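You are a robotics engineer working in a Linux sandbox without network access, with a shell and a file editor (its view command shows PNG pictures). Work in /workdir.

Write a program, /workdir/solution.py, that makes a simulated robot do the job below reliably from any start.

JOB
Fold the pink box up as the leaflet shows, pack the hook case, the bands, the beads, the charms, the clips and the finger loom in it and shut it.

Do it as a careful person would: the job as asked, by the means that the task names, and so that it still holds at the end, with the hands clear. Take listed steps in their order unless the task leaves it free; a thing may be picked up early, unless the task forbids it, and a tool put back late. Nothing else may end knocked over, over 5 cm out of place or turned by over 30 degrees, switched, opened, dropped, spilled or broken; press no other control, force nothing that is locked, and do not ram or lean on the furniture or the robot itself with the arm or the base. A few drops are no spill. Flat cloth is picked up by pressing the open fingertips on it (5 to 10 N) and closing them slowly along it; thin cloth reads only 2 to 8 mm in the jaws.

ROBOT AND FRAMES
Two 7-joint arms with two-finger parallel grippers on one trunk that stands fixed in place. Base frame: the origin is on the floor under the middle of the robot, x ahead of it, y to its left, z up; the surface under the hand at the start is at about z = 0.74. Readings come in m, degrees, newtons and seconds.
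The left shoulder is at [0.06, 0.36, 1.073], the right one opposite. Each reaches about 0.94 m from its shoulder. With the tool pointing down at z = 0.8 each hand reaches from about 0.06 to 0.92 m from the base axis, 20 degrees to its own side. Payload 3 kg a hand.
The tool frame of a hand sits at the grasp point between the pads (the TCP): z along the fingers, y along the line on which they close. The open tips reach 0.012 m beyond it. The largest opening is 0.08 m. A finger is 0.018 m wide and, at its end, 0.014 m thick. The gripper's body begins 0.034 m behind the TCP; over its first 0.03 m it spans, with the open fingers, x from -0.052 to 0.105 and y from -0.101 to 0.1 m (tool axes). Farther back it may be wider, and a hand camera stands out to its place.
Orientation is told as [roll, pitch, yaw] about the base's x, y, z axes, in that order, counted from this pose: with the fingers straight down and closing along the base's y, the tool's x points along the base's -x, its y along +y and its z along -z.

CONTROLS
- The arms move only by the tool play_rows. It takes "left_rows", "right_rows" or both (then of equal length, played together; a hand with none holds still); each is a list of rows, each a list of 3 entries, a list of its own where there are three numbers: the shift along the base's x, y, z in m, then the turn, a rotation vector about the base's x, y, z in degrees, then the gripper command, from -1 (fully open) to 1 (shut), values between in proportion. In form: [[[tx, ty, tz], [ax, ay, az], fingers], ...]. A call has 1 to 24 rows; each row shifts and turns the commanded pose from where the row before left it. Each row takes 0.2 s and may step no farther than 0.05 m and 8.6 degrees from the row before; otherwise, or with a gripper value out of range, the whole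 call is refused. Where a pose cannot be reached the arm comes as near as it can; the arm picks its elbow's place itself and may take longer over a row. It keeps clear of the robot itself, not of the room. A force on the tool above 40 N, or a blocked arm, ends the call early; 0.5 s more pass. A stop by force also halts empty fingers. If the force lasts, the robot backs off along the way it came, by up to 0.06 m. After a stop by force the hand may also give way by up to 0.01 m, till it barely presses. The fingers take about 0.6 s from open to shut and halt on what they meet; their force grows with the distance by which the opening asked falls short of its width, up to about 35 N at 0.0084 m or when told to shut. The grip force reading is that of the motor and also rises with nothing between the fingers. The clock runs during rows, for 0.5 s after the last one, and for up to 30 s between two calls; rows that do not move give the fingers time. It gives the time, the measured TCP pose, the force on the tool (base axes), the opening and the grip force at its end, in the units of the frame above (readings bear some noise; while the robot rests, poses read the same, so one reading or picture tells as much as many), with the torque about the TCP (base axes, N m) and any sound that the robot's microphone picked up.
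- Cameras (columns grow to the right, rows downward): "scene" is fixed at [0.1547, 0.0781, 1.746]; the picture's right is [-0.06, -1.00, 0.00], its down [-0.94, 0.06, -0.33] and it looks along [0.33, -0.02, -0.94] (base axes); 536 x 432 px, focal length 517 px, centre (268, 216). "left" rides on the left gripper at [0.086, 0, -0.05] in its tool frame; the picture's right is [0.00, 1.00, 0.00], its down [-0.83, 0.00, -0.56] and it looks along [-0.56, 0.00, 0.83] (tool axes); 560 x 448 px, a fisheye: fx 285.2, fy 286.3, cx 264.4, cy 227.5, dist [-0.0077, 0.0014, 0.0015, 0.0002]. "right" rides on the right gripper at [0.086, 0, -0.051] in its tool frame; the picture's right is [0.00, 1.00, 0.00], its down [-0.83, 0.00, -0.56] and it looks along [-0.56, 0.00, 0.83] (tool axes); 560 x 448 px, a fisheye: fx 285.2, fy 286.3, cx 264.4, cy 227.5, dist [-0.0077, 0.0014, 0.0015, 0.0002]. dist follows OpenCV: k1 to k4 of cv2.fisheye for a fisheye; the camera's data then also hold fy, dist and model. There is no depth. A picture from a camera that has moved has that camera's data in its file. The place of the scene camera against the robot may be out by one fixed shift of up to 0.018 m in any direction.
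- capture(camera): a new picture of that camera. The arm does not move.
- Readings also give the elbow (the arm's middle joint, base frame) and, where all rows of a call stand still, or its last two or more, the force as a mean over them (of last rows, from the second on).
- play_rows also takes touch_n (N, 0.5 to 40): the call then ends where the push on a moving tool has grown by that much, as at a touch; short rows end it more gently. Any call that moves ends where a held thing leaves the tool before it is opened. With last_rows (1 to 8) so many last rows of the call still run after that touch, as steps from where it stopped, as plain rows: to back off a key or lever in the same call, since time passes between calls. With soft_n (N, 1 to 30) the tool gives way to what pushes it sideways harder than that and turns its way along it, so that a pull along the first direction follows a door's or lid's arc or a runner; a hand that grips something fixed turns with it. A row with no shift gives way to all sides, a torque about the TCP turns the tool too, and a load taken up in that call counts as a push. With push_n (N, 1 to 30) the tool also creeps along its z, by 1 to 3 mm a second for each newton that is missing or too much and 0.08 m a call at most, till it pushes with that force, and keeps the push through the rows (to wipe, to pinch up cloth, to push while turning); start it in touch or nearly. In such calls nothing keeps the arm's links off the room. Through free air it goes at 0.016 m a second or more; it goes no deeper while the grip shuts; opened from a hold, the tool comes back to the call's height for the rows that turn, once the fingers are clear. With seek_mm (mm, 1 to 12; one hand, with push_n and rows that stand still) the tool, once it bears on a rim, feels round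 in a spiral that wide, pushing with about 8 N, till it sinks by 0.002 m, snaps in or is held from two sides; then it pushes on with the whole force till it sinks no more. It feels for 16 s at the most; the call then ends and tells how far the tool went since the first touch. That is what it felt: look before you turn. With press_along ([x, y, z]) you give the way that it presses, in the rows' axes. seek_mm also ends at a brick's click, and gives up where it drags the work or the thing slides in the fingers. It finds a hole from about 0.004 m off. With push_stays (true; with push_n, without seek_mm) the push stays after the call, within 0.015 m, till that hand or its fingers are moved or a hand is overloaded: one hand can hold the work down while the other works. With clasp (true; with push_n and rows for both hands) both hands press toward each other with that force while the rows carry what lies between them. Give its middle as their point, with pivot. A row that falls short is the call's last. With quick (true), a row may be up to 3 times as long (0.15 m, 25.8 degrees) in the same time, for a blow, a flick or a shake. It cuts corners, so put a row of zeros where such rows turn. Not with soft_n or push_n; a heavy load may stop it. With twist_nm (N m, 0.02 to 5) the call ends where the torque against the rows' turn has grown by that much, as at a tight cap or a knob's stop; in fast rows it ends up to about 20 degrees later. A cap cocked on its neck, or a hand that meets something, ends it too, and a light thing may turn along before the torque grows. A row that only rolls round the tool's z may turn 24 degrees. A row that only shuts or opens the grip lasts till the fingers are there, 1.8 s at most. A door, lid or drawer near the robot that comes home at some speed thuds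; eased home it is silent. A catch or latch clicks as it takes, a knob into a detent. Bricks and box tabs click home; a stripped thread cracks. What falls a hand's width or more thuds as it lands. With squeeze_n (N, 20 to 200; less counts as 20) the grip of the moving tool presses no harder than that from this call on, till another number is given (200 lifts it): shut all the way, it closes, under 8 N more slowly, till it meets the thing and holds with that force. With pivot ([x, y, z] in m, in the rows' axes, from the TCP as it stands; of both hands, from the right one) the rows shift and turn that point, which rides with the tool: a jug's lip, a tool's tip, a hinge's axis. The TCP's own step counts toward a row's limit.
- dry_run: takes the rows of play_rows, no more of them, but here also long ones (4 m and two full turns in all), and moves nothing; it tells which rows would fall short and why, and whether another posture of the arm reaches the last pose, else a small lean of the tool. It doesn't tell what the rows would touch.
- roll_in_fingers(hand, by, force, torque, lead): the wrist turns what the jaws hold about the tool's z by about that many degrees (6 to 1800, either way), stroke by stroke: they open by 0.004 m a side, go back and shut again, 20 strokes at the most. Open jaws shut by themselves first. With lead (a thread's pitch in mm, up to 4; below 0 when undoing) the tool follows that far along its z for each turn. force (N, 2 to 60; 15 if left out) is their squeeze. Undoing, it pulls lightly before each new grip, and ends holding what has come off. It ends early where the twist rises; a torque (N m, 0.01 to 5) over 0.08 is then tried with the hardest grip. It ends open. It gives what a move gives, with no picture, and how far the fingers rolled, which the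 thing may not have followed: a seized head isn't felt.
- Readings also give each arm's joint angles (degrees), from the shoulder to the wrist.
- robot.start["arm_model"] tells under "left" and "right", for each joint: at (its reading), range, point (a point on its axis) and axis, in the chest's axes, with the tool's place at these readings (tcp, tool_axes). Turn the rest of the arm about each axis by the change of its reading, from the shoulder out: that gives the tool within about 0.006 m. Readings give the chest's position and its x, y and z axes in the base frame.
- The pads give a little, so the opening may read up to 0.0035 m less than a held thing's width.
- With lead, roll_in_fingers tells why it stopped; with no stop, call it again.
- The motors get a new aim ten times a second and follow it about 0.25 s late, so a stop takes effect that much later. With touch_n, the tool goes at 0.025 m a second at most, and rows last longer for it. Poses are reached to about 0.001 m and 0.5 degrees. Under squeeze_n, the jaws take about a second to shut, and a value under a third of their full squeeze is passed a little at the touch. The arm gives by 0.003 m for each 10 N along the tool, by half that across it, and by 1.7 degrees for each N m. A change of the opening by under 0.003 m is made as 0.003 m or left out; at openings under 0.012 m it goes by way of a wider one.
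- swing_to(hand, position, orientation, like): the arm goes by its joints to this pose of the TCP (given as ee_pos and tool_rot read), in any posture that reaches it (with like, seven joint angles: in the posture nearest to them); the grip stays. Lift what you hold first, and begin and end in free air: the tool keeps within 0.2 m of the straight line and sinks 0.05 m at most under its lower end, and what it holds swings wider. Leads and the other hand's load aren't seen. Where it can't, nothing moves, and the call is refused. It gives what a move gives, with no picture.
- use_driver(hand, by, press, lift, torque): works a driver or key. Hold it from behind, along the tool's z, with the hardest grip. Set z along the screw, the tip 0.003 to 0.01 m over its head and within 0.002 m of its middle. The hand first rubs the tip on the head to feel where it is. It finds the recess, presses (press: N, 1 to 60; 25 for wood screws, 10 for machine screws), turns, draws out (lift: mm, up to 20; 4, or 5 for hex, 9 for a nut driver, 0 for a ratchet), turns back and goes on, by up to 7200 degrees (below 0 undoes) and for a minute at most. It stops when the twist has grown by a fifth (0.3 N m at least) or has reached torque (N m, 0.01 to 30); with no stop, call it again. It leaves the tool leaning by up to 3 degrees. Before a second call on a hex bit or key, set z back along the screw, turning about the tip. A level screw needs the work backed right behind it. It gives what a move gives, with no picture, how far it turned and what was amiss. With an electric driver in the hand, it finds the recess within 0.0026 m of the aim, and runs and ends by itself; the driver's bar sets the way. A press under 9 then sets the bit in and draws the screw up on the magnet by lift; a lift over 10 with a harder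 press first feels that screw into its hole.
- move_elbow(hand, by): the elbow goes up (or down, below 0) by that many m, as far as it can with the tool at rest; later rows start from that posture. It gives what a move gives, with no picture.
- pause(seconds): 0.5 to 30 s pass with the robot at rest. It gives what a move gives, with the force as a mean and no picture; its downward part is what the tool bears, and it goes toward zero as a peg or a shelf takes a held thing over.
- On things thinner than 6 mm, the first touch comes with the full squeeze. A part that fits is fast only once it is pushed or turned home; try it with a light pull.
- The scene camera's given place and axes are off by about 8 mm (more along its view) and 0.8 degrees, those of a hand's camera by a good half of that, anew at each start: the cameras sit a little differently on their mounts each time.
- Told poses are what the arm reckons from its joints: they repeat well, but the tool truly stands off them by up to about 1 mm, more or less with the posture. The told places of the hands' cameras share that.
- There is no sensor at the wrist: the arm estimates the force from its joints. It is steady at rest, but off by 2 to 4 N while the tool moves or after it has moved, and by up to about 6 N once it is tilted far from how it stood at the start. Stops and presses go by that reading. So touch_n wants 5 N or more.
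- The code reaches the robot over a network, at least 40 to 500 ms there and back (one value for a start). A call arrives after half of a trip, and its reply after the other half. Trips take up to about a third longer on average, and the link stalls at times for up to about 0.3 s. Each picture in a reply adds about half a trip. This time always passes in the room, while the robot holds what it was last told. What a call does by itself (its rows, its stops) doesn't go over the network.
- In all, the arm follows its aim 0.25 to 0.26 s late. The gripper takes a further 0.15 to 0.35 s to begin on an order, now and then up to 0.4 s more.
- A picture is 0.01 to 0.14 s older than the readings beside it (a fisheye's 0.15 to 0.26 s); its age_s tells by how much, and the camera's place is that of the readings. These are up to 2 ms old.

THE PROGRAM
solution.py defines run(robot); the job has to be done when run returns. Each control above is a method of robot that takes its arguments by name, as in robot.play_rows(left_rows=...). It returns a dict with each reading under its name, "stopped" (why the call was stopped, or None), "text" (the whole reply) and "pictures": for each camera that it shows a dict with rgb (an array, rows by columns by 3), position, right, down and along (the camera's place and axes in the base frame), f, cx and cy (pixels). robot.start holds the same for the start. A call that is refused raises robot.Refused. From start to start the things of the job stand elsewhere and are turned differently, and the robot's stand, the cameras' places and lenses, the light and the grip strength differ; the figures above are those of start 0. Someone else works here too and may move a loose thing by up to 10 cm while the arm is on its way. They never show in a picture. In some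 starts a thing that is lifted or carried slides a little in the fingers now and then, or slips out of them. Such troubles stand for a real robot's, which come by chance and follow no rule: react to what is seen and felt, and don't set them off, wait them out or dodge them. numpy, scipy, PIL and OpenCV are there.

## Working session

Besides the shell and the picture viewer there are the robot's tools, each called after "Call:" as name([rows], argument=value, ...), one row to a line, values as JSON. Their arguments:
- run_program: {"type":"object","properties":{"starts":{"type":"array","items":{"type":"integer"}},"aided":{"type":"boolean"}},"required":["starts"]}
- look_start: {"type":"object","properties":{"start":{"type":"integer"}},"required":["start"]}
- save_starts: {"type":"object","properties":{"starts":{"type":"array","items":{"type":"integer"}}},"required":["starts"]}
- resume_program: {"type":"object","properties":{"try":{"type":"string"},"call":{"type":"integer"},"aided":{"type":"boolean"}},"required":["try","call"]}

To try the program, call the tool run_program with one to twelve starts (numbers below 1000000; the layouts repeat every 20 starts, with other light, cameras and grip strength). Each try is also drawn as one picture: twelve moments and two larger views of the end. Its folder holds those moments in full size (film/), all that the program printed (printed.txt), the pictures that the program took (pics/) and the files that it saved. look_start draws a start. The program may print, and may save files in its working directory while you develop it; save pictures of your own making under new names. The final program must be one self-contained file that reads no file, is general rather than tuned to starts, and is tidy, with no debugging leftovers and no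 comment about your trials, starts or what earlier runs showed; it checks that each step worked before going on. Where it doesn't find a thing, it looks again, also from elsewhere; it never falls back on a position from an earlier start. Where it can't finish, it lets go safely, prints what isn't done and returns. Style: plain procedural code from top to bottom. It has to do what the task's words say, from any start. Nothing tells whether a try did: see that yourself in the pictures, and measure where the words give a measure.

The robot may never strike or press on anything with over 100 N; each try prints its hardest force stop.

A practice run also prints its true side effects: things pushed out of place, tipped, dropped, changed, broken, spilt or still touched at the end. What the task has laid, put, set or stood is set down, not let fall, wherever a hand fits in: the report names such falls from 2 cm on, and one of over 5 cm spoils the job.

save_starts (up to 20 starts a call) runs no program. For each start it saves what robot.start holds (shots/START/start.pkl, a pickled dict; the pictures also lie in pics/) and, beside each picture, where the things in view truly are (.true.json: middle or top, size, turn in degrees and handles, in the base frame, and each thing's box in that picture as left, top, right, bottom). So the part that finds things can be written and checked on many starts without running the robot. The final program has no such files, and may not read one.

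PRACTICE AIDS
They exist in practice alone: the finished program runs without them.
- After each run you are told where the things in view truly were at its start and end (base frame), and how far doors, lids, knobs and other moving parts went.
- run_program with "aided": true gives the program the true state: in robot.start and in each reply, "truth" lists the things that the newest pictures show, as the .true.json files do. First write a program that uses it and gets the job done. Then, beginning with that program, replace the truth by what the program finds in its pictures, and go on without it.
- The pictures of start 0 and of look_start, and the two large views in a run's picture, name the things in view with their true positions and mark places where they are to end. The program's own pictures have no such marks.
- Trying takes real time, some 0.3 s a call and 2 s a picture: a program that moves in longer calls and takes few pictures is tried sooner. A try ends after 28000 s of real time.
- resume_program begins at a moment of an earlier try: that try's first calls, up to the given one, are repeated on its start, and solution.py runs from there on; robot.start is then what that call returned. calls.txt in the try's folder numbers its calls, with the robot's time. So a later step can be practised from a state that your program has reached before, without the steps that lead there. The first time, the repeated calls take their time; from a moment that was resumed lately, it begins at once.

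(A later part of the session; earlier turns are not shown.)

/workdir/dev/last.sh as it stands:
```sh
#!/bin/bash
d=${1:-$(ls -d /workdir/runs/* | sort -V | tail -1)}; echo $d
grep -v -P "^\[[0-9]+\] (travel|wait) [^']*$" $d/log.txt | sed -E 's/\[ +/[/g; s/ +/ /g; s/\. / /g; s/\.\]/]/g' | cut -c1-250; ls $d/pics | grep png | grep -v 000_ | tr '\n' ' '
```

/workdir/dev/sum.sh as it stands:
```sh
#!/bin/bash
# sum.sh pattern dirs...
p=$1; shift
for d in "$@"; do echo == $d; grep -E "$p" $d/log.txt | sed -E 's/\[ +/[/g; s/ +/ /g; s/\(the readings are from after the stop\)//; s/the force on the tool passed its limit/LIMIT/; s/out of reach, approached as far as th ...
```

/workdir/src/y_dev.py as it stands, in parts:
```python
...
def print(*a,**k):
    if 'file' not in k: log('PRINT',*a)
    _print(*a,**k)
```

Call:
run_program(starts=[319,318,339,300,311,312,313,321,325,334], aided=true)

```text
start 319: the program ran to its end; ended at 236 s after 137 calls; force stops 1, the hardest at 40 N; side effects: none; picture: runs/088_start319/film.png
truly, at the start (base frame, m): pink box middle [0.39, 0.061, 0.741], turned 26.0 degrees; hook case middle [0.449, -0.225, 0.748], turned -139.0 degrees; pink box inside top [0.389, 0.063, 0.743], turned 26.0 degrees; bands middle [0.353, 0.449, 0.75], turned -5.0 degrees; beads middle [0.537, 0.49, 0.75], turned -65.0 degrees; charms middle [0.525, 0.392, 0.75], turned 128.0 degrees; clips middle [0.292, -0.154, 0.748], turned 4.0 degrees; finger loom middle [0.314, -0.269, 0.751], turned 134.0 degrees; leaflet middle [0.685, 0.032, 0.873], turned -105.0 degrees; pink box right lid wing middle [0.394, 0.272, 0.741], turned to 0.0 degrees (shut 90.0, open 0.0); pink box right back ear middle [0.444, 0.192, 0.741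], turned to 0.0 degrees (shut 90.0, open 0.0); pink box inner wall middle [0.454, -0.073, 0.741], turned to 0.0 degrees (shut 90.0, open 0.0); pink box right front ear middle [0.527, 0.019, 0.741], turned to -0.0 degrees (shut 90.0, open 0.0); pink box wall top middle [0.443, -0.049, 0.741], turned to -0.0 degrees (shut 90.0, open 0.0); pink box lid flap middle [0.273, 0.305, 0.741], turned to 0.0 degrees (shut 90.0, open 0.0); pink box lid middle [0.31, 0.228, 0.741], turned to -0.0 degrees (shut 90.0, open 0.0)
truly, at the end (base frame, m): pink box middle [0.356, -0.035, 0.741], turned 0.0 degrees; hook case middle [0.54, -0.279, 0.748], turned 180.0 degrees; pink box inside top [0.356, -0.033, 0.743], turned 0.0 degrees; bands middle [0.353, 0.449, 0.75], turned -5.0 degrees; beads middle [0.537, 0.49, 0.75], turned -65.0 degrees; charms middle [0.525, 0.392, 0.75], turned 128.0 degrees; clips middle [0.441, -0.319, 0.748], turned 4.0 degrees; finger loom middle [0.44, -0.4, 0.751], turned 180.0 degrees; pink box lid flap middle [0.354, 0.236, 0.742], turned to 0.1 degrees (shut 90.0, open 0.0); pink box inner wall middle [0.357, -0.183, 0.742], turned to 0.1 degrees (shut 90.0, open 0.0); pink box right lid wing middle [0.45, 0.154, 0.742], turned to 0.3 degrees (shut 90.0, open 0.0); pink box right front ear middle [0.453, -0.131, 0.76], turned to 0.0 degrees (shut 90.0, open 0.0); pink box wall top middle [0.357, -0.157, 0.742], turned to 0.1 degrees (shut 90.0, open 0.0); pink box lid middle [0.355, 0.151, 0.742], turned to -0.0 degrees (shut 90.0, open 0.0); pink box front wall middle [0.357, -0.13, 0.742], turned to 0.0 degrees (shut 90.0, open 0.0); pink box left lid wing middle [0.26, 0.153, 0.742], turned to 0.2 degrees (shut 90.0, open 0.0)
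truly, parts that move: pink box right lid wing turns from 90 (shut) to 0 (open) degrees: 0 at the start, 0 to 0.3 on the way, 0.3 at the end; pink box right back ear turns from 90 (shut) to 0 (open) degrees: 0 at the start, 0 to 0 on the way, 0 at the end; pink box inner wall turns from 90 (shut) to 0 (open) degrees: 0 at the start, 0 to 0.1 on the way, 0.1 at the end; pink box right front ear turns from 90 (shut) to 0 (open) degrees: -0 at the start, -0 to -0 on the way, 0 at the end; pink box wall top turns from 90 (shut) to 0 (open) degrees: -0 at the start, -0 to 0.2 on the way, 0.1 at the end; pink box lid flap turns from 90 (shut) to 0 (open) degrees: 0 at the start, 0 to 0.1 on the way, 0.1 at the end; pink box lid turns from 90 (shut) to 0 (open) degrees: -0 at the start, -0 to 0.1 on the way, -0 at the end; pink box right side turns from 90 (shut) to 0 (open) degrees: -0 at the start, -0 to 103.6 on the way, 51.2 at the end
Stopped: a hand ran into something. Not done: raising the sides, folding the ears, rolling the front wall, folding the wings and the flap, packing, shutting the lid.

start 318: the program ran to its end; ended at 810 s after 480 calls; force stops 0; side effects: none; picture: runs/088_start318/film.png
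truly, at the start (base frame, m): pink box middle [0.44, -0.077, 0.741], turned -156.0 degrees; hook case middle [0.342, -0.243, 0.748], turned -64.0 degrees; pink box inside top [0.441, -0.079, 0.743], turned -156.0 degrees; bands middle [0.305, 0.217, 0.75], turned -74.0 degrees; beads middle [0.414, 0.266, 0.75], turned -40.0 degrees; charms middle [0.549, 0.272, 0.75], turned 86.0 degrees; clips middle [0.266, -0.317, 0.748], turned 9.0 degrees; finger loom middle [0.348, -0.395, 0.751], turned 126.0 degrees; pink box left front ear middle [0.498, 0.054, 0.741], turned to -0.0 degrees (shut 90.0, open 0.0); leaflet middle [0.757, 0.006, 0.873], turned -85.0 degrees; pink box lid flap middle [0.548, -0.326, 0.741], turned to 0.0 degrees (shut 90.0, open 0.0); pink box left side middle [0.537, -0.036, 0.741], turned to -0.0 degrees (shut 90.0, open 0.0); pink box lid middle [0.514, -0.247, 0.741], turned to 0.0 degrees (shut 90.0, open 0.0); pink box left lid wing middle [0.602, -0.212, 0.741], turned to 0.0 degrees (shut 90.0, open 0.0); pink box inner wall middle [0.381, 0.059, 0.741], turned to 0.0 degrees (shut 90.0, open 0.0); pink box wall top middle [0.392, 0.035, 0.741], turned to -0.0 degrees (shut 90.0, open 0.0)
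truly, at the end (base frame, m): pink box middle [0.44, 0.117, 0.741], turned -180.0 degrees; pink box wall top middle [0.439, 0.186, 0.789], turned to 88.5 degrees (shut 90.0, open 0.0); pink box front wall middle [0.439, 0.189, 0.765], turned to 89.4 degrees (shut 90.0, open 0.0); pink box inner wall middle [0.439, 0.182, 0.766], turned to 90.6 degrees (shut 90.0, open 0.0); pink box lid middle [0.44, 0.11, 0.787], turned to 93.9 degrees (shut 90.0, open 0.0); pink box left side middle [0.521, 0.118, 0.765], turned to 89.4 degrees (shut 90.0, open 0.0); pink box right side middle [0.358, 0.117, 0.765], turned to 89.4 degrees (shut 90.0, open 0.0); pink box right lid wing middle [0.363, 0.112, 0.769], turned to 92.4 degrees (shut 90.0, open 0.0); pink box back wall middle [0.44, 0.045, 0.765], turned to 87.4 degrees (shut 90.0, open 0.0)
truly, parts that move: pink box left front ear turns from 90 (shut) to 0 (open) degrees: -0 at the start, -23.3 to 144.2 on the way, 89.6 at the end; pink box lid flap turns from 90 (shut) to 0 (open) degrees: 0 at the start, 0 to 101.8 on the way, 85.8 at the end; pink box left side turns from 90 (shut) to 0 (open) degrees: -0 at the start, -0 to 146.5 on the way, 89.4 at the end; pink box lid turns from 90 (shut) to 0 (open) degrees: 0 at the start, -0.1 to 93.9 on the way, 93.9 at the end; pink box left lid wing turns from 90 (shut) to 0 (open) degrees: 0 at the start, 0 to 163.8 on the way, 92.4 at the end; pink box inner wall turns from 90 (shut) to 0 (open) degrees: 0 at the start, 0 to 108.4 on the way, 90.6 at the end; pink box wall top turns from 90 (shut) to 0 (open) degrees: -0 at the start, -0.3 to 98.4 on the way, 88.5 at the end; pink box front wall turns from 90 (shut) to 0 (open) degrees: -0 at the start, -0.3 to 90.8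 on the way, 89.4 at the end
The box is folded, packed and shut.

start 339: the program ran to its end; ended at 856 s after 428 calls; force stops 0; side effects: none; picture: runs/088_start339/film.png
truly, at the start (base frame, m): pink box middle [0.39, 0.061, 0.741], turned 26.0 degrees; hook case middle [0.449, -0.225, 0.748], turned -139.0 degrees; pink box inside top [0.389, 0.063, 0.743], turned 26.0 degrees; bands middle [0.353, 0.449, 0.75], turned -5.0 degrees; beads middle [0.537, 0.49, 0.75], turned -65.0 degrees; charms middle [0.525, 0.392, 0.75], turned 128.0 degrees; clips middle [0.292, -0.154, 0.748], turned 4.0 degrees; finger loom middle [0.314, -0.269, 0.751], turned 134.0 degrees; pink box right lid wing middle [0.394, 0.272, 0.741], turned to 0.0 degrees (shut 90.0, open 0.0); pink box right back ear middle [0.444, 0.192, 0.741], turned to 0.0 degrees (shut 90.0, open 0.0); pink box inner wall middle [0.454, -0.073, 0.741], turned to 0.0 degrees (shut 90.0, open 0.0); leaflet middle [0.685, 0.032, 0.873], turned -105.0 degrees; pink box wall top middle [0.443, -0.049, 0.741], turned to -0.0 degrees (shut 90.0, open 0.0); pink box front wall middle [0.431, -0.025, 0.741], turned to -0.0 degrees (shut 90.0, open 0.0); pink box right front ear middle [0.527, 0.019, 0.741], turned to -0.0 degrees (shut 90.0, open 0.0); pink box lid middle [0.31, 0.228, 0.741], turned to -0.0 degrees (shut 90.0, open 0.0)
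truly, at the end (base frame, m): pink box middle [0.392, -0.115, 0.741], turned 0.0 degrees; pink box inside top [0.392, -0.113, 0.743], turned 0.0 degrees; pink box wall top middle [0.393, -0.183, 0.789], turned to 88.4 degrees (shut 90.0, open 0.0); pink box front wall middle [0.393, -0.187, 0.765], turned to 89.4 degrees (shut 90.0, open 0.0); pink box lid flap middle [0.392, -0.175, 0.767], turned to 86.1 degrees (shut 90.0, open 0.0); pink box lid middle [0.392, -0.108, 0.787], turned to 93.6 degrees (shut 90.0, open 0.0); pink box right side middle [0.474, -0.114, 0.765], turned to 89.4 degrees (shut 90.0, open 0.0); pink box right lid wing middle [0.468, -0.11, 0.77], turned to 92.6 degrees (shut 90.0, open 0.0); pink box left lid wing middle [0.316, -0.111, 0.77], turned to 93.1 degrees (shut 90.0, open 0.0); pink box left side middle [0.31, -0.115, 0.765], turned to 89.4 degrees (shut 90.0, open 0.0); pink box back wall middle [0.392, -0.042, 0.765], turned to 87.4 degrees (shut 90.0, open 0.0); leaflet middle [0.685, 0.032, 0.873], turned -105.0 degrees
truly, parts that move: pink box right lid wing turns from 90 (shut) to 0 (open) degrees: 0 at the start, 0 to 163.7 on the way, 92.6 at the end; pink box right back ear turns from 90 (shut) to 0 (open) degrees: 0 at the start, -24.5 to 161.6 on the way, 89.5 at the end; pink box inner wall turns from 90 (shut) to 0 (open) degrees: 0 at the start, 0 to 106 on the way, 90.7 at the end; pink box wall top turns from 90 (shut) to 0 (open) degrees: -0 at the start, -0.2 to 96.3 on the way, 88.4 at the end; pink box front wall turns from 90 (shut) to 0 (open) degrees: -0 at the start, -0 to 91.2 on the way, 89.4 at the end; pink box right front ear turns from 90 (shut) to 0 (open) degrees: -0 at the start, -24.1 to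 146.1 on the way, 89.6 at the end; pink box lid turns from 90 (shut) to 0 (open) degrees: -0 at the start, -0.1 to 93.6 on the way, 93.6 at the end; pink box right side turns from 90 (shut) to 0 (open) degrees: -0 at the start, -0 to 146.8 on the way, 89.4 at the end
The box is folded, packed and shut.

start 300: the program ran to its end; ended at 703 s after 410 calls; force stops 0; side effects: none; picture: runs/088_start300/film.png
truly, at the start (base frame, m): pink box middle [0.547, -0.035, 0.741], turned -3.0 degrees; hook case middle [0.468, -0.328, 0.748], turned 177.0 degrees; pink box inside top [0.547, -0.034, 0.743], turned -3.0 degrees; bands middle [0.43, 0.358, 0.75], turned -51.0 degrees; beads middle [0.73, 0.337, 0.75], turned 147.0 degrees; charms middle [0.5, 0.336, 0.75], turned 171.0 degrees; clips middle [0.497, -0.255, 0.748], turned -115.0 degrees; finger loom middle [0.58, -0.271, 0.751], turned -18.0 degrees; pink box lid flap middle [0.563, 0.235, 0.741], turned to 0.0 degrees (shut 90.0, open 0.0); pink box lid middle [0.558, 0.15, 0.741], turned to 0.0 degrees (shut 90.0, open 0.0); pink box right lid wing middle [0.653, 0.147, 0.741], turned to 0.0 degrees (shut 90.0, open 0.0); pink box left lid wing middle [0.463, 0.158, 0.741], turned to 0.0 degrees (shut 90.0, open 0.0); pink box inner wall middle [0.538, -0.184, 0.741], turned to 0.0 degrees (shut 90.0, open 0.0); pink box wall top middle [0.54, -0.157, 0.741], turned to -0.0 degrees (shut 90.0, open 0.0); pink box back wall middle [0.553, 0.06, 0.741], turned to -0.0 degrees (shut 90.0, open 0.0); pink box front wall middle [0.541, -0.13, 0.741], turned to -0.0 degrees (shut 90.0, open 0.0)
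truly, at the end (base frame, m): pink box middle [0.531, -0.117, 0.741], turned 0.0 degrees; pink box inside top [0.531, -0.115, 0.743], turned 0.0 degrees; pink box wall top middle [0.531, -0.185, 0.789], turned to 85.9 degrees (shut 90.0, open 0.0); pink box front wall middle [0.531, -0.189, 0.765], turned to 89.4 degrees (shut 90.0, open 0.0); pink box inner wall middle [0.531, -0.182, 0.766], turned to 93.2 degrees (shut 90.0, open 0.0); pink box lid flap middle [0.531, -0.177, 0.769], turned to 86.6 degrees (shut 90.0, open 0.0); pink box left side middle [0.45, -0.116, 0.765], turned to 89.2 degrees (shut 90.0, open 0.0); pink box left lid wing middle [0.455, -0.112, 0.77], turned to 91.6 degrees (shut 90.0, open 0.0); pink box lid middle [0.531, -0.11, 0.788], turned to 93.0 degrees (shut 90.0, open 0.0); pink box right side middle [0.613, -0.117, 0.765], turned to 89.2 degrees (shut 90.0, open 0.0); pink box left back ear middle [0.477, -0.048, 0.765], turned to 89.5 degrees (shut 90.0, open 0.0); pink box back wall middle [0.532, -0.044, 0.765], turned to 87.3 degrees (shut 90.0, open 0.0)
truly, parts that move: pink box lid flap turns from 90 (shut) to 0 (open) degrees: 0 at the start, 0 to 100.8 on the way, 86.6 at the end; pink box lid turns from 90 (shut) to 0 (open) degrees: 0 at the start, 0 to 93 on the way, 93 at the end; pink box right lid wing turns from 90 (shut) to 0 (open) degrees: 0 at the start, 0 to 162.3 on the way, 90.9 at the end; pink box left lid wing turns from 90 (shut) to 0 (open) degrees: 0 at the start, 0 to 162.8 on the way, 91.6 at the end; pink box inner wall turns from 90 (shut) to 0 (open) degrees: 0 at the start, 0 to 109.2 on the way, 93.2 at the end; pink box wall top turns from 90 (shut) to 0 (open) degrees: -0 at the start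, -0.2 to 88.4 on the way, 85.9 at the end; pink box back wall turns from 90 (shut) to 0 (open) degrees: -0 at the start, -0.7 to 90.6 on the way, 87.3 at the end; pink box front wall turns from 90 (shut) to 0 (open) degrees: -0 at the start, -0.1 to 92 on the way, 89.4 at the end
The box is folded, packed and shut.

start 311: the program ran to its end; ended at 861 s after 395 calls; force stops 0; side effects: none; picture: runs/088_start311/film.png
truly, at the start (base frame, m): pink box middle [0.469, 0.062, 0.741], turned 3.0 degrees; hook case middle [0.543, -0.232, 0.748], turned 6.0 degrees; pink box inside top [0.469, 0.064, 0.743], turned 3.0 degrees; bands middle [0.449, 0.45, 0.75], turned -4.0 degrees; beads middle [0.518, 0.435, 0.75], turned -13.0 degrees; charms middle [0.607, 0.283, 0.75], turned -148.0 degrees; clips middle [0.537, -0.327, 0.748], turned -137.0 degrees; finger loom middle [0.454, -0.431, 0.751], turned 179.0 degrees; pink box lid middle [0.46, 0.247, 0.741], turned to -0.0 degrees (shut 90.0, open 0.0); pink box lid flap middle [0.455, 0.332, 0.741], turned to 0.0 degrees (shut 90.0, open 0.0); pink box left lid wing middle [0.365, 0.245, 0.741], turned to 0.0 degrees (shut 90.0, open 0.0); pink box right lid wing middle [0.554, 0.255, 0.741], turned to 0.0 degrees (shut 90.0, open 0.0); pink box back wall middle [0.464, 0.157, 0.741], turned to -0.0 degrees (shut 90.0, open 0.0); pink box left back ear middle [0.36, 0.151, 0.741], turned to 0.0 degrees (shut 90.0, open 0.0); pink box right back ear middle [0.569, 0.162, 0.741], turned to 0.0 degrees (shut 90.0, open 0.0); pink box inner wall middle [0.477, -0.086, 0.741], turned to 0.0 degrees (shut 90.0, open 0.0)
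truly, at the end (base frame, m): pink box middle [0.438, -0.116, 0.741], turned 1.0 degrees; pink box inside top [0.438, -0.114, 0.743], turned 1.0 degrees; pink box wall top middle [0.439, -0.184, 0.789], turned to 88.8 degrees (shut 90.0, open 0.0); pink box front wall middle [0.439, -0.188, 0.765], turned to 89.4 degrees (shut 90.0, open 0.0); pink box lid flap middle [0.439, -0.176, 0.767], turned to 86.1 degrees (shut 90.0, open 0.0); pink box lid middle [0.438, -0.109, 0.787], turned to 93.6 degrees (shut 90.0, open 0.0); pink box right side middle [0.52, -0.115, 0.765], turned to 89.3 degrees (shut 90.0, open 0.0); pink box left lid wing middle [0.362, -0.112, 0.77], turned to 94.2 degrees (shut 90.0, open 0.0); pink box left side middle [0.356, -0.117, 0.765], turned to 89.4 degrees (shut 90.0, open 0.0); pink box back wall middle [0.437, -0.043, 0.765], turned to 87.4 degrees (shut 90.0, open 0.0); pink box left back ear middle [0.382, -0.048, 0.765], turned to 89.4 degrees (shut 90.0, open 0.0)
truly, parts that move: pink box lid turns from 90 (shut) to 0 (open) degrees: -0 at the start, -0 to 93.6 on the way, 93.6 at the end; pink box lid flap turns from 90 (shut) to 0 (open) degrees: 0 at the start, 0 to 101.6 on the way, 86.1 at the end; pink box left lid wing turns from 90 (shut) to 0 (open) degrees: 0 at the start, 0 to 165.6 on the way, 94.2 at the end; pink box right lid wing turns from 90 (shut) to 0 (open) degrees: 0 at the start, 0 to 163 on the way, 92.8 at the end; pink box back wall turns from 90 (shut) to 0 (open) degrees: -0 at the start, -0.4 to 90.6 on the way, 87.4 at the end; pink box left back ear turns from 90 (shut) to 0 (open) degrees: 0 at the start, -28 to 160.7 on the way, 89.4 at the end; pink box right back ear turns from 90 (shut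) to 0 (open) degrees: 0 at the start, -24.7 to 163 on the way, 89.5 at the end; pink box inner wall turns from 90 (shut) to 0 (open) degrees: 0 at the start, 0 to 107.8 on the way, 90.3 at the end
The box is folded, packed and shut.

start 312: the program ran to its end; ended at 798 s after 463 calls; force stops 0; side effects: none; picture: runs/088_start312/film.png
truly, at the start (base frame, m): pink box middle [0.508, 0.004, 0.741], turned -17.0 degrees; hook case middle [0.713, -0.298, 0.748], turned 46.0 degrees; pink box inside top [0.508, 0.005, 0.743], turned -17.0 degrees; bands middle [0.755, 0.349, 0.75], turned 77.0 degrees; beads middle [0.466, 0.424, 0.75], turned -154.0 degrees; charms middle [0.544, 0.371, 0.75], turned 101.0 degrees; clips middle [0.599, -0.288, 0.748], turned 88.0 degrees; finger loom middle [0.506, -0.229, 0.751], turned -167.0 degrees; pink box lid flap middle [0.585, 0.263, 0.741], turned to 0.0 degrees (shut 90.0, open 0.0); pink box lid middle [0.561, 0.181, 0.741], turned to -0.0 degrees (shut 90.0, open 0.0); pink box left lid wing middle [0.471, 0.211, 0.741], turned to 0.0 degrees (shut 90.0, open 0.0); pink box right lid wing middle [0.652, 0.157, 0.741], turned to 0.0 degrees (shut 90.0, open 0.0); pink box right front ear middle [0.58, -0.12, 0.741], turned to -0.0 degrees (shut 90.0, open 0.0); pink box back wall middle [0.535, 0.095, 0.741], turned to -0.0 degrees (shut 90.0, open 0.0); pink box inner wall middle [0.465, -0.139, 0.741], turned to 0.0 degrees (shut 90.0, open 0.0); pink box wall top middle [0.473, -0.113, 0.741], turned to -0.0 degrees (shut 90.0, open 0.0)
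truly, at the end (base frame, m): pink box middle [0.534, -0.114, 0.741], turned 0.0 degrees; pink box inside top [0.534, -0.113, 0.743], turned 0.0 degrees; pink box wall top middle [0.533, -0.183, 0.789], turned to 85.0 degrees (shut 90.0, open 0.0); pink box front wall middle [0.533, -0.186, 0.765], turned to 89.4 degrees (shut 90.0, open 0.0); pink box inner wall middle [0.533, -0.179, 0.766], turned to 94.1 degrees (shut 90.0, open 0.0); pink box left side middle [0.452, -0.114, 0.765], turned to 89.5 degrees (shut 90.0, open 0.0); pink box left lid wing middle [0.458, -0.109, 0.769], turned to 93.5 degrees (shut 90.0, open 0.0); pink box lid middle [0.534, -0.107, 0.787], turned to 94.2 degrees (shut 90.0, open 0.0); pink box right side middle [0.616, -0.115, 0.765], turned to 89.5 degrees (shut 90.0, open 0.0); pink box left back ear middle [0.479, -0.045, 0.765], turned to 89.6 degrees (shut 90.0, open 0.0); pink box back wall middle [0.534, -0.042, 0.765], turned to 87.4 degrees (shut 90.0, open 0.0)
truly, parts that move: pink box lid flap turns from 90 (shut) to 0 (open) degrees: 0 at the start, 0 to 101.1 on the way, 85.5 at the end; pink box lid turns from 90 (shut) to 0 (open) degrees: -0 at the start, -0 to 94.2 on the way, 94.2 at the end; pink box left lid wing turns from 90 (shut) to 0 (open) degrees: 0 at the start, 0 to 165.9 on the way, 93.5 at the end; pink box right lid wing turns from 90 (shut) to 0 (open) degrees: 0 at the start, 0 to 164.4 on the way, 92.6 at the end; pink box right front ear turns from 90 (shut) to 0 (open) degrees: -0 at the start, -20.2 to 146.5 on the way, 89.6 at the end; pink box back wall turns from 90 (shut) to 0 (open) degrees: -0 at the start, -0.4 to 90.6 on the way, 87.4 at the end; pink box inner wall turns from 90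 (shut) to 0 (open) degrees: 0 at the start, 0 to 111.9 on the way, 94.1 at the end; pink box wall top turns from 90 (shut) to 0 (open) degrees: -0 at the start, -0.2 to 86.6 on the way, 85 at the end
The box is folded, packed and shut.

start 313: the program ran to its end; ended at 671 s after 384 calls; force stops 0; side effects: none; picture: runs/088_start313/film.png
truly, at the start (base frame, m): pink box middle [0.454, 0.003, 0.741], turned -6.0 degrees; hook case middle [0.366, -0.398, 0.748], turned -105.0 degrees; pink box inside top [0.455, 0.004, 0.743], turned -6.0 degrees; bands middle [0.482, 0.34, 0.75], turned 52.0 degrees; beads middle [0.611, 0.271, 0.75], turned 169.0 degrees; charms middle [0.682, 0.299, 0.75], turned 8.0 degrees; clips middle [0.546, -0.229, 0.748], turned -97.0 degrees; finger loom middle [0.451, -0.35, 0.751], turned 93.0 degrees; pink box inner wall middle [0.438, -0.145, 0.741], turned to 0.0 degrees (shut 90.0, open 0.0); pink box wall top middle [0.441, -0.119, 0.741], turned to -0.0 degrees (shut 90.0, open 0.0); pink box front wall middle [0.444, -0.092, 0.741], turned to -0.0 degrees (shut 90.0, open 0.0); pink box right front ear middle [0.548, -0.105, 0.741], turned to -0.0 degrees (shut 90.0, open 0.0); pink box lid middle [0.474, 0.187, 0.741], turned to -0.0 degrees (shut 90.0, open 0.0); pink box lid flap middle [0.484, 0.272, 0.741], turned to 0.0 degrees (shut 90.0, open 0.0); pink box left lid wing middle [0.381, 0.2, 0.741], turned to 0.0 degrees (shut 90.0, open 0.0); pink box right lid wing middle [0.569, 0.18, 0.741], turned to 0.0 degrees (shut 90.0, open 0.0)
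truly, at the end (base frame, m): pink box middle [0.439, -0.115, 0.741], turned 0.0 degrees; pink box inside top [0.439, -0.113, 0.743], turned 0.0 degrees; pink box wall top middle [0.44, -0.183, 0.789], turned to 88.2 degrees (shut 90.0, open 0.0); pink box front wall middle [0.44, -0.187, 0.765], turned to 89.4 degrees (shut 90.0, open 0.0); pink box lid flap middle [0.44, -0.175, 0.769], turned to 86.6 degrees (shut 90.0, open 0.0); pink box lid middle [0.439, -0.108, 0.788], turned to 93.0 degrees (shut 90.0, open 0.0); pink box right side middle [0.521, -0.114, 0.765], turned to 89.2 degrees (shut 90.0, open 0.0); pink box left lid wing middle [0.364, -0.111, 0.77], turned to 93.8 degrees (shut 90.0, open 0.0); pink box left side middle [0.358, -0.115, 0.765], turned to 89.2 degrees (shut 90.0, open 0.0); pink box back wall middle [0.439, -0.042, 0.765], turned to 87.3 degrees (shut 90.0, open 0.0); pink box left back ear middle [0.384, -0.046, 0.765], turned to 89.4 degrees (shut 90.0, open 0.0)
truly, parts that move: pink box inner wall turns from 90 (shut) to 0 (open) degrees: 0 at the start, 0 to 108.1 on the way, 90.9 at the end; pink box wall top turns from 90 (shut) to 0 (open) degrees: -0 at the start, -0.3 to 97.7 on the way, 88.2 at the end; pink box front wall turns from 90 (shut) to 0 (open) degrees: -0 at the start, -0.1 to 91.1 on the way, 89.4 at the end; pink box right front ear turns from 90 (shut) to 0 (open) degrees: -0 at the start, -22.8 to 143.9 on the way, 89.6 at the end; pink box lid turns from 90 (shut) to 0 (open) degrees: -0 at the start, -0 to 93 on the way, 93 at the end; pink box lid flap turns from 90 (shut) to 0 (open) degrees: 0 at the start, 0 to 99.6 on the way, 86.6 at the end; pink box left lid wing turns from 90 (shut) to 0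 (open) degrees: 0 at the start, 0 to 167.6 on the way, 93.8 at the end; pink box right lid wing turns from 90 (shut) to 0 (open) degrees: 0 at the start, 0 to 161.2 on the way, 90.4 at the end
The box is folded, packed and shut.

start 321: the program ran to its end; ended at 793 s after 441 calls; force stops 0; side effects: none; picture: runs/088_start321/film.png
truly, at the start (base frame, m): pink box middle [0.514, 0.048, 0.741], turned 20.0 degrees; hook case middle [0.696, -0.258, 0.748], turned -22.0 degrees; pink box inside top [0.514, 0.049, 0.743], turned 20.0 degrees; bands middle [0.698, 0.399, 0.75], turned -14.0 degrees; beads middle [0.507, 0.392, 0.75], turned 28.0 degrees; charms middle [0.427, 0.419, 0.75], turned 111.0 degrees; clips middle [0.545, -0.273, 0.748], turned -117.0 degrees; finger loom middle [0.578, -0.182, 0.751], turned 114.0 degrees; pink box inner wall middle [0.566, -0.092, 0.741], turned to 0.0 degrees (shut 90.0, open 0.0); pink box wall top middle [0.557, -0.067, 0.741], turned to -0.0 degrees (shut 90.0, open 0.0); pink box front wall middle [0.548, -0.042, 0.741], turned to -0.0 degrees (shut 90.0, open 0.0); pink box right front ear middle [0.647, -0.007, 0.741], turned to -0.0 degrees (shut 90.0, open 0.0); pink box left front ear middle [0.45, -0.08, 0.741], turned to -0.0 degrees (shut 90.0, open 0.0); pink box lid flap middle [0.42, 0.302, 0.741], turned to 0.0 degrees (shut 90.0, open 0.0); pink box right lid wing middle [0.538, 0.257, 0.741], turned to 0.0 degrees (shut 90.0, open 0.0); pink box lid middle [0.45, 0.221, 0.741], turned to -0.0 degrees (shut 90.0, open 0.0)
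truly, at the end (base frame, m): pink box inside top [0.535, -0.115, 0.743], turned 0.0 degrees; pink box wall top middle [0.535, -0.186, 0.789], turned to 88.9 degrees (shut 90.0, open 0.0); pink box front wall middle [0.535, -0.189, 0.765], turned to 89.4 degrees (shut 90.0, open 0.0); pink box inner wall middle [0.535, -0.182, 0.765], turned to 90.3 degrees (shut 90.0, open 0.0); pink box left side middle [0.453, -0.117, 0.765], turned to 89.5 degrees (shut 90.0, open 0.0); pink box left lid wing middle [0.458, -0.112, 0.768], turned to 91.5 degrees (shut 90.0, open 0.0); pink box lid middle [0.534, -0.11, 0.786], turned to 94.5 degrees (shut 90.0, open 0.0); pink box right side middle [0.616, -0.117, 0.765], turned to 89.5 degrees (shut 90.0, open 0.0); pink box left back ear middle [0.479, -0.049, 0.765], turned to 89.6 degrees (shut 90.0, open 0.0); pink box back wall middle [0.534, -0.044, 0.765], turned to 87.5 degrees (shut 90.0, open 0.0)
truly, parts that move: pink box inner wall turns from 90 (shut) to 0 (open) degrees: 0 at the start, 0 to 108.4 on the way, 90.3 at the end; pink box wall top turns from 90 (shut) to 0 (open) degrees: -0 at the start, -0.3 to 97.8 on the way, 88.9 at the end; pink box front wall turns from 90 (shut) to 0 (open) degrees: -0 at the start, -0 to 90.8 on the way, 89.4 at the end; pink box right front ear turns from 90 (shut) to 0 (open) degrees: -0 at the start, -22.6 to 147.1 on the way, 89.6 at the end; pink box left front ear turns from 90 (shut) to 0 (open) degrees: -0 at the start, -26.7 to 146.1 on the way, 89.6 at the end; pink box lid flap turns from 90 (shut) to 0 (open) degrees: 0 at the start, 0 to 107.1 on the way, 85.1 at the end; pink box right lid wing turns from 90 (shut) to 0 (open) degrees: 0 at the start, 0 to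 164.4 on the way, 93.1 at the end; pink box lid turns from 90 (shut) to 0 (open) degrees: -0 at the start, -0 to 94.5 on the way, 94.5 at the end
The left arm keeps its posture.
The box is folded, packed and shut.

start 325: the program ran to its end; ended at 758 s after 444 calls; force stops 0; side effects: none; picture: runs/088_start325/film.png
truly, at the start (base frame, m): pink box middle [0.622, -0.101, 0.741], turned -1.0 degrees; hook case middle [0.565, -0.417, 0.748], turned 8.0 degrees; pink box inside top [0.622, -0.099, 0.743], turned -1.0 degrees; bands middle [0.429, 0.265, 0.75], turned 73.0 degrees; beads middle [0.542, 0.288, 0.75], turned -100.0 degrees; charms middle [0.757, 0.229, 0.75], turned 68.0 degrees; clips middle [0.435, -0.313, 0.748], turned -107.0 degrees; finger loom middle [0.573, -0.319, 0.751], turned 43.0 degrees; pink box inner wall middle [0.62, -0.25, 0.741], turned to 0.0 degrees (shut 90.0, open 0.0); pink box wall top middle [0.62, -0.223, 0.741], turned to -0.0 degrees (shut 90.0, open 0.0); pink box front wall middle [0.621, -0.196, 0.741], turned to -0.0 degrees (shut 90.0, open 0.0); pink box left front ear middle [0.516, -0.197, 0.741], turned to -0.0 degrees (shut 90.0, open 0.0); pink box right front ear middle [0.726, -0.2, 0.741], turned to -0.0 degrees (shut 90.0, open 0.0); pink box lid flap middle [0.627, 0.17, 0.741], turned to 0.0 degrees (shut 90.0, open 0.0); pink box left side middle [0.517, -0.099, 0.741], turned to -0.0 degrees (shut 90.0, open 0.0); pink box lid middle [0.625, 0.084, 0.741], turned to -0.0 degrees (shut 90.0, open 0.0)
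truly, at the end (base frame, m): pink box middle [0.534, -0.116, 0.741], turned -1.0 degrees; pink box inside top [0.534, -0.114, 0.743], turned -1.0 degrees; pink box wall top middle [0.533, -0.185, 0.789], turned to 87.8 degrees (shut 90.0, open 0.0); pink box front wall middle [0.533, -0.188, 0.765], turned to 89.4 degrees (shut 90.0, open 0.0); pink box inner wall middle [0.533, -0.181, 0.766], turned to 91.3 degrees (shut 90.0, open 0.0); pink box lid flap middle [0.533, -0.176, 0.766], turned to 85.7 degrees (shut 90.0, open 0.0); pink box left side middle [0.452, -0.115, 0.765], turned to 89.4 degrees (shut 90.0, open 0.0); pink box left lid wing middle [0.458, -0.11, 0.769], turned to 93.1 degrees (shut 90.0, open 0.0); pink box lid middle [0.534, -0.109, 0.787], turned to 93.9 degrees (shut 90.0, open 0.0); pink box right side middle [0.615, -0.117, 0.765], turned to 89.4 degrees (shut 90.0, open 0.0); pink box left back ear middle [0.479, -0.047, 0.765], turned to 89.5 degrees (shut 90.0, open 0.0); pink box back wall middle [0.535, -0.043, 0.765], turned to 87.4 degrees (shut 90.0, open 0.0)
truly, parts that move: pink box inner wall turns from 90 (shut) to 0 (open) degrees: 0 at the start, 0 to 110.1 on the way, 91.3 at the end; pink box wall top turns from 90 (shut) to 0 (open) degrees: -0 at the start, -0.2 to 98 on the way, 87.8 at the end; pink box front wall turns from 90 (shut) to 0 (open) degrees: -0 at the start, -0 to 91 on the way, 89.4 at the end; pink box left front ear turns from 90 (shut) to 0 (open) degrees: -0 at the start, -23.2 to 146.3 on the way, 89.6 at the end; pink box right front ear turns from 90 (shut) to 0 (open) degrees: -0 at the start, -22.1 to 149.1 on the way, 89.6 at the end; pink box lid flap turns from 90 (shut) to 0 (open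) degrees: 0 at the start, 0 to 110.3 on the way, 85.7 at the end; pink box left side turns from 90 (shut) to 0 (open) degrees: -0 at the start, -0 to 146.4 on the way, 89.4 at the end; pink box lid turns from 90 (shut) to 0 (open) degrees: -0 at the start, -0 to 93.9 on the way, 93.9 at the end
The box is folded, packed and shut.

start 334: the program ran to its end; ended at 765 s after 425 calls; force stops 0; side effects: none; picture: runs/088_start334/film.png
truly, at the start (base frame, m): pink box middle [0.577, 0.083, 0.741], turned 19.0 degrees; hook case middle [0.632, -0.212, 0.748], turned 41.0 degrees; pink box inside top [0.577, 0.085, 0.743], turned 19.0 degrees; bands middle [0.569, 0.451, 0.75], turned -179.0 degrees; beads middle [0.682, 0.341, 0.75], turned 88.0 degrees; charms middle [0.509, 0.514, 0.75], turned -7.0 degrees; clips middle [0.474, -0.137, 0.748], turned 178.0 degrees; finger loom middle [0.469, -0.195, 0.751], turned 152.0 degrees; pink box inner wall middle [0.626, -0.057, 0.741], turned to 0.0 degrees (shut 90.0, open 0.0); pink box left front ear middle [0.51, -0.043, 0.741], turned to -0.0 degrees (shut 90.0, open 0.0); pink box wall top middle [0.617, -0.032, 0.741], turned to -0.0 degrees (shut 90.0, open 0.0); pink box front wall middle [0.609, -0.007, 0.741], turned to -0.0 degrees (shut 90.0, open 0.0); pink box lid flap middle [0.489, 0.339, 0.741], turned to 0.0 degrees (shut 90.0, open 0.0); pink box lid middle [0.517, 0.258, 0.741], turned to -0.0 degrees (shut 90.0, open 0.0); pink box right lid wing middle [0.606, 0.292, 0.741], turned to 0.0 degrees (shut 90.0, open 0.0); pink box left side middle [0.478, 0.049, 0.741], turned to -0.0 degrees (shut 90.0, open 0.0)
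truly, at the end (base frame, m): pink box middle [0.535, -0.115, 0.741], turned 0.0 degrees; pink box inside top [0.535, -0.114, 0.743], turned 0.0 degrees; pink box wall top middle [0.535, -0.184, 0.789], turned to 88.5 degrees (shut 90.0, open 0.0); pink box front wall middle [0.535, -0.187, 0.765], turned to 89.4 degrees (shut 90.0, open 0.0); pink box inner wall middle [0.535, -0.18, 0.766], turned to 90.6 degrees (shut 90.0, open 0.0); pink box lid flap middle [0.535, -0.176, 0.769], turned to 86.8 degrees (shut 90.0, open 0.0); pink box left side middle [0.453, -0.115, 0.765], turned to 89.2 degrees (shut 90.0, open 0.0); pink box left lid wing middle [0.459, -0.111, 0.771], turned to 91.5 degrees (shut 90.0, open 0.0); pink box lid middle [0.535, -0.108, 0.788], turned to 92.8 degrees (shut 90.0, open 0.0); pink box right side middle [0.617, -0.116, 0.765], turned to 89.2 degrees (shut 90.0, open 0.0); pink box left back ear middle [0.48, -0.047, 0.765], turned to 89.4 degrees (shut 90.0, open 0.0); pink box back wall middle [0.535, -0.043, 0.765], turned to 87.3 degrees (shut 90.0, open 0.0); leaflet middle [0.835, 0.179, 0.873], turned -91.0 degrees
truly, parts that move: pink box inner wall turns from 90 (shut) to 0 (open) degrees: 0 at the start, 0 to 107.2 on the way, 90.6 at the end; pink box left front ear turns from 90 (shut) to 0 (open) degrees: -0 at the start, -27.8 to 146.2 on the way, 89.6 at the end; pink box wall top turns from 90 (shut) to 0 (open) degrees: -0 at the start, -0.3 to 98.2 on the way, 88.5 at the end; pink box front wall turns from 90 (shut) to 0 (open) degrees: -0 at the start, -0 to 90.8 on the way, 89.4 at the end; pink box lid flap turns from 90 (shut) to 0 (open) degrees: 0 at the start, 0 to 100.7 on the way, 86.8 at the end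; pink box lid turns from 90 (shut) to 0 (open) degrees: -0 at the start, -0 to 92.8 on the way, 92.8 at the end; pink box right lid wing turns from 90 (shut) to 0 (open) degrees: 0 at the start, 0 to 163 on the way, 92 at the end; pink box left side turns from 90 (shut) to 0 (open) degrees: -0 at the start, -0 to 148.3 on the way, 89.2 at the end
The box is folded, packed and shut.
```

```bash
cd /workdir; dev/sum.sh "PRINT|END|MOVED|TILT|SHIFTED|passed its limit|out of reach|SWING" runs/088_*; dev/last.sh runs/088_start319 | tail -22 | cut -c1-330; grep -E "^\[13[0-9]\]" runs/088_start319/log.txt | cut -c1-400
```

```text
== runs/088_start300
SWING left
PRINT The box is folded, packed and shut.
END t=703 fasi=89 nesi=89 fafrea=90 nefrea=90 fabaea=90 nebaea=90 frwa=89 wato=86 inwa=93 bawa=87 li=93 fawi=91 newi=92 fl=87
== runs/088_start311
PRINT The box is folded, packed and shut.
END t=860 fasi=89 nesi=89 fafrea=90 nefrea=90 fabaea=90 nebaea=89 frwa=89 wato=89 inwa=90 bawa=87 li=94 fawi=93 newi=94 fl=86
== runs/088_start312
SWING left
SWING right
PRINT The box is folded, packed and shut.
END t=798 fasi=90 nesi=90 fafrea=90 nefrea=90 fabaea=90 nebaea=90 frwa=89 wato=85 inwa=94 bawa=87 li=94 fawi=93 newi=94 fl=86
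== runs/088_start313
PRINT The box is folded, packed and shut.
END t=670 fasi=89 nesi=89 fafrea=90 nefrea=90 fabaea=89 nebaea=89 frwa=89 wato=88 inwa=91 bawa=87 li=93 fawi=90 newi=94 fl=87
== runs/088_start318
[48] THING beads err [-1.1 1.2] 0 floor 0 SHIFTED [-26.8 56. ]
SWING left
SWING right
PRINT The box is folded, packed and shut.
END t=810 fasi=89 nesi=89 fafrea=90 nefrea=90 fabaea=90 nebaea=90 frwa=89 wato=88 inwa=91 bawa=87 li=94 fawi=92 newi=92 fl=86
== runs/088_start319
[23] THING clips err [-0.3 0.4] 0 floor 0 SHIFTED [58.8 -3.8]
SWING right
SWING left
[135] unload<travel f[37.9 0.6 6.6] F[-1 2 0] g71 ['stopped in row 3 (right hand): LIMIT at 40 N 
PRINT Stopped: a hand ran into something. Not done: raising the sides, folding the ears, rolling the front wall, folding the wings and the flap, packing, shutting the lid.
END t=235 fasi=51 nesi=51 fafrea=0 nefrea=0 fabaea=0 nebaea=0 frwa=0 wato=0 inwa=0 bawa=0 li=-0 fawi=0 newi=0 fl=0
== runs/088_start321
PRINT The left arm keeps its posture.
SWING left
SWING left
SWING right
PRINT The box is folded, packed and shut.
END t=792 fasi=90 nesi=90 fafrea=90 nefrea=90 fabaea=90 nebaea=90 frwa=89 wato=89 inwa=90 bawa=88 li=94 fawi=93 newi=92 fl=85
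== runs/088_start325
SWING left
PRINT The box is folded, packed and shut.
END t=758 fasi=89 nesi=89 fafrea=90 nefrea=90 fabaea=90 nebaea=90 frwa=89 wato=88 inwa=91 bawa=87 li=94 fawi=91 newi=93 fl=86
== runs/088_start334
SWING left
PRINT The box is folded, packed and shut.
END t=764 fasi=89 nesi=89 fafrea=90 nefrea=90 fabaea=89 nebaea=89 frwa=89 wato=88 inwa=91 bawa=87 li=93 fawi=92 newi=92 fl=87
== runs/088_start339
SWING right
SWING left
SWING left
SWING left
SWING left
SWING right
[297] THING charms err [-1.2 -0.3] 0 floor 0 SHIFTED [-51.9 26.7]
PRINT The box is folded, packed and shut.
END t=855 fasi=89 nesi=89 fafrea=90 nefrea=90 fabaea=90 nebaea=90 frwa=89 wato=88 inwa=91 bawa=87 li=94 fawi=93 newi=93 fl=86
[118] SEEN [352.4 -35.6 0.5] 0.95 err [0.4 0.4] 0.5 fasi=51/51 nesi=-0/0
[119] travel<retire l[101 404.8 169.5] F[0 1 0] g60 |[0 0 2] -0 0
[120] travel<hold_down f[33.4 -0 32.5] F[1 1 0] g71 |[0 0 2] -0 0
[121] travel<hold_down f[33.4 -0.9 12.6] F[-1 1 0] g71 |[0 0 2] -0 0
[122] hold_down<pin_beside f[33.3 -0.9 6.3] F[-5 -5 20] g71 |[0 0 1] -0 0
[123] hold_down<pin_beside f[33.3 -0.8 6.3] F[-6 -7 26] g71 |[0 0 1] -0 0
[124] travel<catch_edge l[-144.8 -0.8 27.3] F[0 1 1] g20 |[1 1 1] -0 0
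[125] travel<catch_edge l[-144.1 -1.2 7.3] F[-1 1 2] g20 |[1 1 1] -0 0
[126] catch_edge<raise_edge l[-144.5 -1 0.9] F[0 1 2] g20 |[1 1 1] -0 0
[127] catch_edge<raise_edge l[-144.8 -1.2 -0.1] F[0 2 3] g20 |[1 1 1] -0 0
[128] catch_edge<raise_edge l[-136.9 -0.4 -0.1] F[-9 2 -1] g20 |[2 1 1] 1 0
[129] catch_edge<raise_edge l[-135.7 -0.7 -0.2] F[-10 3 1] g20 |[3 1 1] 1 0
[130] catch_edge<raise_edge l[-135.1 -0.9 5.9] F[-9 3 -1] g20 nesi=7 |[4 1 1] 1 0
[131] catch_edge<raise_edge l[-134.3 -0.4 8.6] F[-10 1 -2] g20 nesi=10 |[4 1 1] 1 0
[132] catch_edge<raise_edge l[-130.1 0.3 9.5] F[-14 5 -2] g20 nesi=14 |[6 2 1] -0 0
[133] raise_edge<start_side l[-76.1 -0.5 39.4] F[-5 3 0] g20 nesi=104 |[6 2 1] -0 0
[134] ease_off<start_side l[-130.2 -1 33.9] F[0 2 -1] g20 nesi=51 |[6 2 1] -0 0
[135] unload<travel f[37.9 0.6 6.6] F[-1 2 0] g71 ['stopped in row 3 (right hand): the force on the tool passed its limit at 40 N (the readings are from after the stop); the commanded pose is now the measured one'] nesi=51 |[4 1 1] -0 0
PRINT Stopped: a hand ran into something Not done: raising the sides, folding the ears, rolling the front wall, folding the wings and the flap, packing, shutting the lid.
[136] travel<retire f[94.7 -334.8 170.7] F[2 1 0] g59 l[100.2 404.5 169.6] F[0 2 1] g60 |[4 1 1] -0 0
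END t=235 fasi=51 nesi=51 fafrea=0 nefrea=0 fabaea=0 nebaea=0 frwa=0 wato=0 inwa=0 bawa=0 li=-0 fawi=0 newi=0 fl=0
005_left.png 006_right.png 009_left.png 010_right.png 012_left.png 013_right.png 016_left.png 017_right.png 021_right.png 029_right.png 031_right.png 036_right.png 038_right.png 046_right.png 050_right.png 053_right.png 061_right.png 065_right.png 068_right.png 079_right.png 080_left.png 097_right.png 098_left.png 112_right.png 
[130] catch_edge<raise_edge l[-135.1   -0.9    5.9] F[-9  3 -1] g20   nesi=7 |[4 1 1] 1 0
[131] catch_edge<raise_edge l[-134.3   -0.4    8.6] F[-10   1  -2] g20   nesi=10 |[4 1 1] 1 0
[132] catch_edge<raise_edge l[-130.1    0.3    9.5] F[-14   5  -2] g20   nesi=14 |[6 2 1] -0 0
[133] raise_edge<start_side l[-76.1  -0.5  39.4] F[-5  3  0] g20   nesi=104 |[6 2 1] -0 0
[134] ease_off<start_side l[-130.2   -1.    33.9] F[ 0  2 -1] g20   nesi=51 |[6 2 1] -0 0
[135] unload<travel f[37.9  0.6  6.6] F[-1  2  0] g71 ['stopped in row 3 (right hand): the force on the tool passed its limit at 40 N (the readings are from after the stop); the commanded pose is now the measured one']  nesi=51 |[4 1 1] -0 0
[136] travel<retire f[  94.7 -334.8  170.7] F[2 1 0] g59 l[100.2 404.5 169.6] F[0 2 1] g60    |[4 1 1] -0 0
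```

```bash
cd /workdir; python3 - <<'E'
import json
for d,ns in (('088_start319',range(119,137)),):
    for l in open(f'runs/{d}/joints.txt'):
        j=json.loads(l)
        if j['n'] in ns: print(j['n'],round(j['time'],1),'R',j['right_joint angles'],j['right_wrist_force'],'L',j['left_joint angles'])
E
grep -h -E "unload" runs/08[0-8]*/log.txt | grep -c . ; grep -E "unload.*passed its" runs/0[78]*/log.txt | cut -c1-130; for d in runs/087_start308; do grep -B12 -A3 -E "unload.*passed its" $d/log.txt | cut -c1-140; done
```

```text
119 200.4 R [-72.0, 77.1, 104.0, 152.6, -65.7, 90.2, -9.5] [0.8, 1.3, -0.6] L [-100.7, 81.3, 98.6, 150.2, -78.3, 86.3, 49.9]
120 203.9 R [-33.3, 71.0, 70.3, 126.2, -61.0, 66.2, 77.5] [0.5, 1.2, -0.1] L [-100.7, 81.3, 98.6, 150.3, -78.3, 86.3, 49.9]
121 205.2 R [-32.1, 71.8, 67.7, 125.5, -62.5, 64.5, 77.2] [-1.1, 1.0, 0.5] L [-100.7, 81.3, 98.6, 150.3, -78.3, 86.3, 49.9]
122 207.3 R [-31.5, 72.0, 66.8, 125.2, -62.9, 63.8, 77.2] [-4.8, -4.9, 20.3] L [-100.7, 81.3, 98.6, 150.3, -78.3, 86.3, 49.9]
123 208.2 R [-31.4, 71.9, 66.7, 125.2, -62.9, 63.7, 77.2] [-5.9, -6.7, 26.2] L [-100.7, 81.3, 98.6, 150.3, -78.3, 86.3, 49.9]
124 212.8 R [-31.4, 71.9, 66.7, 125.1, -62.9, 63.7, 77.2] [-5.2, -5.6, 26.0] L [-2.7, 43.4, 59.2, 142.4, -66.4, 36.5, 118.5]
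125 214.2 R [-31.4, 71.9, 66.7, 125.1, -62.9, 63.7, 77.2] [-5.2, -5.3, 25.6] L [4.1, 42.0, 52.0, 141.3, -65.9, 31.7, 118.5]
126 215.5 R [-31.4, 71.9, 66.7, 125.1, -62.9, 63.7, 77.2] [-5.0, -4.7, 25.8] L [6.4, 41.6, 49.5, 141.0, -65.6, 30.1, 118.5]
127 216.6 R [-31.4, 71.9, 66.7, 125.1, -62.9, 63.7, 77.2] [-4.9, -4.7, 25.6] L [6.6, 41.7, 49.3, 140.9, -65.9, 30.1, 118.7]
128 218.1 R [-31.3, 71.9, 66.7, 124.9, -63.0, 63.7, 77.0] [-1.1, -2.4, 24.2] L [11.2, 38.0, 44.6, 141.3, -59.3, 26.0, 113.1]
129 219.0 R [-31.2, 71.9, 66.7, 124.8, -63.0, 63.7, 77.0] [1.6, -0.3, 22.6] L [12.2, 37.3, 43.5, 141.4, -57.9, 25.3, 112.0]
130 220.5 R [-31.4, 72.6, 67.1, 124.7, -63.7, 64.3, 77.2] [2.9, -0.8, 22.2] L [10.4, 36.9, 45.1, 141.7, -49.8, 25.6, 104.4]
131 221.6 R [-31.4, 72.6, 67.1, 124.6, -63.7, 64.3, 77.2] [3.5, -0.1, 22.1] L [9.9, 36.6, 45.6, 141.9, -49.2, 25.9, 103.8]
132 224.6 R [-31.5, 72.5, 67.0, 124.5, -63.7, 64.2, 77.4] [7.3, 1.6, 20.3] L [27.5, 28.2, 31.3, 143.4, -63.6, 20.0, 117.6]
133 227.5 R [-31.5, 72.5, 67.0, 124.5, -63.7, 64.2, 77.4] [6.7, 1.1, 21.5] L [44.4, 20.0, 13.5, 143.3, -64.0, 19.0, 118.5]
134 230.3 R [-31.5, 72.5, 67.0, 124.6, -63.7, 64.2, 77.4] [6.3, 0.2, 21.7] L [76.1, 18.4, -10.1, 147.6, -51.6, 13.6, 117.3]
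135 231.6 R [-31.5, 72.4, 67.0, 124.7, -63.5, 64.2, 77.3] [-0.7, 1.5, -0.1] L [76.1, 18.4, -10.1, 147.6, -51.7, 13.5, 117.3]
136 235.4 R [-103.2, 65.3, 98.9, 150.9, -70.0, 72.7, 46.3] [1.5, 1.1, 0.2] L [49.4, -18.6, -54.6, 156.2, -25.2, 37.7, 16.6]
291
runs/087_start308/log.txt:[160] unload<travel f[39.7  2.1  7.3] F[ 1 -2 -2] g70 ['stopped in row 3 (right hand): the force on the 
runs/088_start319/log.txt:[135] unload<travel f[37.9  0.6  6.6] F[-1  2  0] g71 ['stopped in row 3 (right hand): the force on the 
[148] travel<catch_edge l[-146.3   -2.5   26.9] F[ 1 -1  0] g20    |[1 0 1] 0 0
[149] travel<catch_edge l[-145.8   -2.3    7.5] F[ 1  0 -1] g20    |[1 0 1] 0 0
[150] catch_edge<raise_edge l[-145.7   -2.6    1.9] F[1 0 4] g20    |[1 0 1] 0 0
[151] catch_edge<raise_edge l[-145.7   -2.7    1.9] F[1 0 3] g20    |[1 0 1] 0 0
[152] catch_edge<raise_edge l[-136.9   -3.3    1.9] F[-8  2  5] g20    |[2 0 1] 0 0
[153] catch_edge<raise_edge l[-136.3   -3.2    1.8] F[-11   1   6] g20    |[2 0 1] 0 0
[154] catch_edge<raise_edge l[-134.9   -2.6    5.9] F[-7 -1 -4] g20    |[3 0 1] 0 0
[155] catch_edge<raise_edge l[-134.2   -2.9    7.6] F[-9  0 -4] g20   nesi=6 |[4 0 1] 0 0
[156] catch_edge<raise_edge l[-133.1   -3.1    8.9] F[-10  -1  -4] g20   nesi=8 |[4 0 1] 0 0
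[157] catch_edge<raise_edge l[-129.3   -2.     9.5] F[-15   0  -4] g20   nesi=14 |[6 0 1] 0 0
[158] raise_edge<start_side l[-76.   -1.2  38.2] F[-5  0 -1] g20   nesi=103 |[6 0 1] 0 0
[159] ease_off<start_side l[-129.3    0.5   33.9] F[-1  1 -3] g20   nesi=50 |[6 0 1] 0 0
[160] unload<travel f[39.7  2.1  7.3] F[ 1 -2 -2] g70 ['stopped in row 3 (right hand): the force on the tool passed its limit at 40 N (the r
PRINT Trying again: a hand ran into something.
[161] attempt<look l[-129.5    0.8   48.6] F[-1  0 -3] g20 f[39.7  2.1 22.2] F[ 1 -2 -1] g70   nesi=50 |[4 0 1] 0 0
[162] travel<pictures f[ -50.1 -150.2  250.6] F[ 2 -5  0] g80 l[-50.4 200.4 249.2] F[ 0  0 -2] g80    |[4 0 1] 0 0
```

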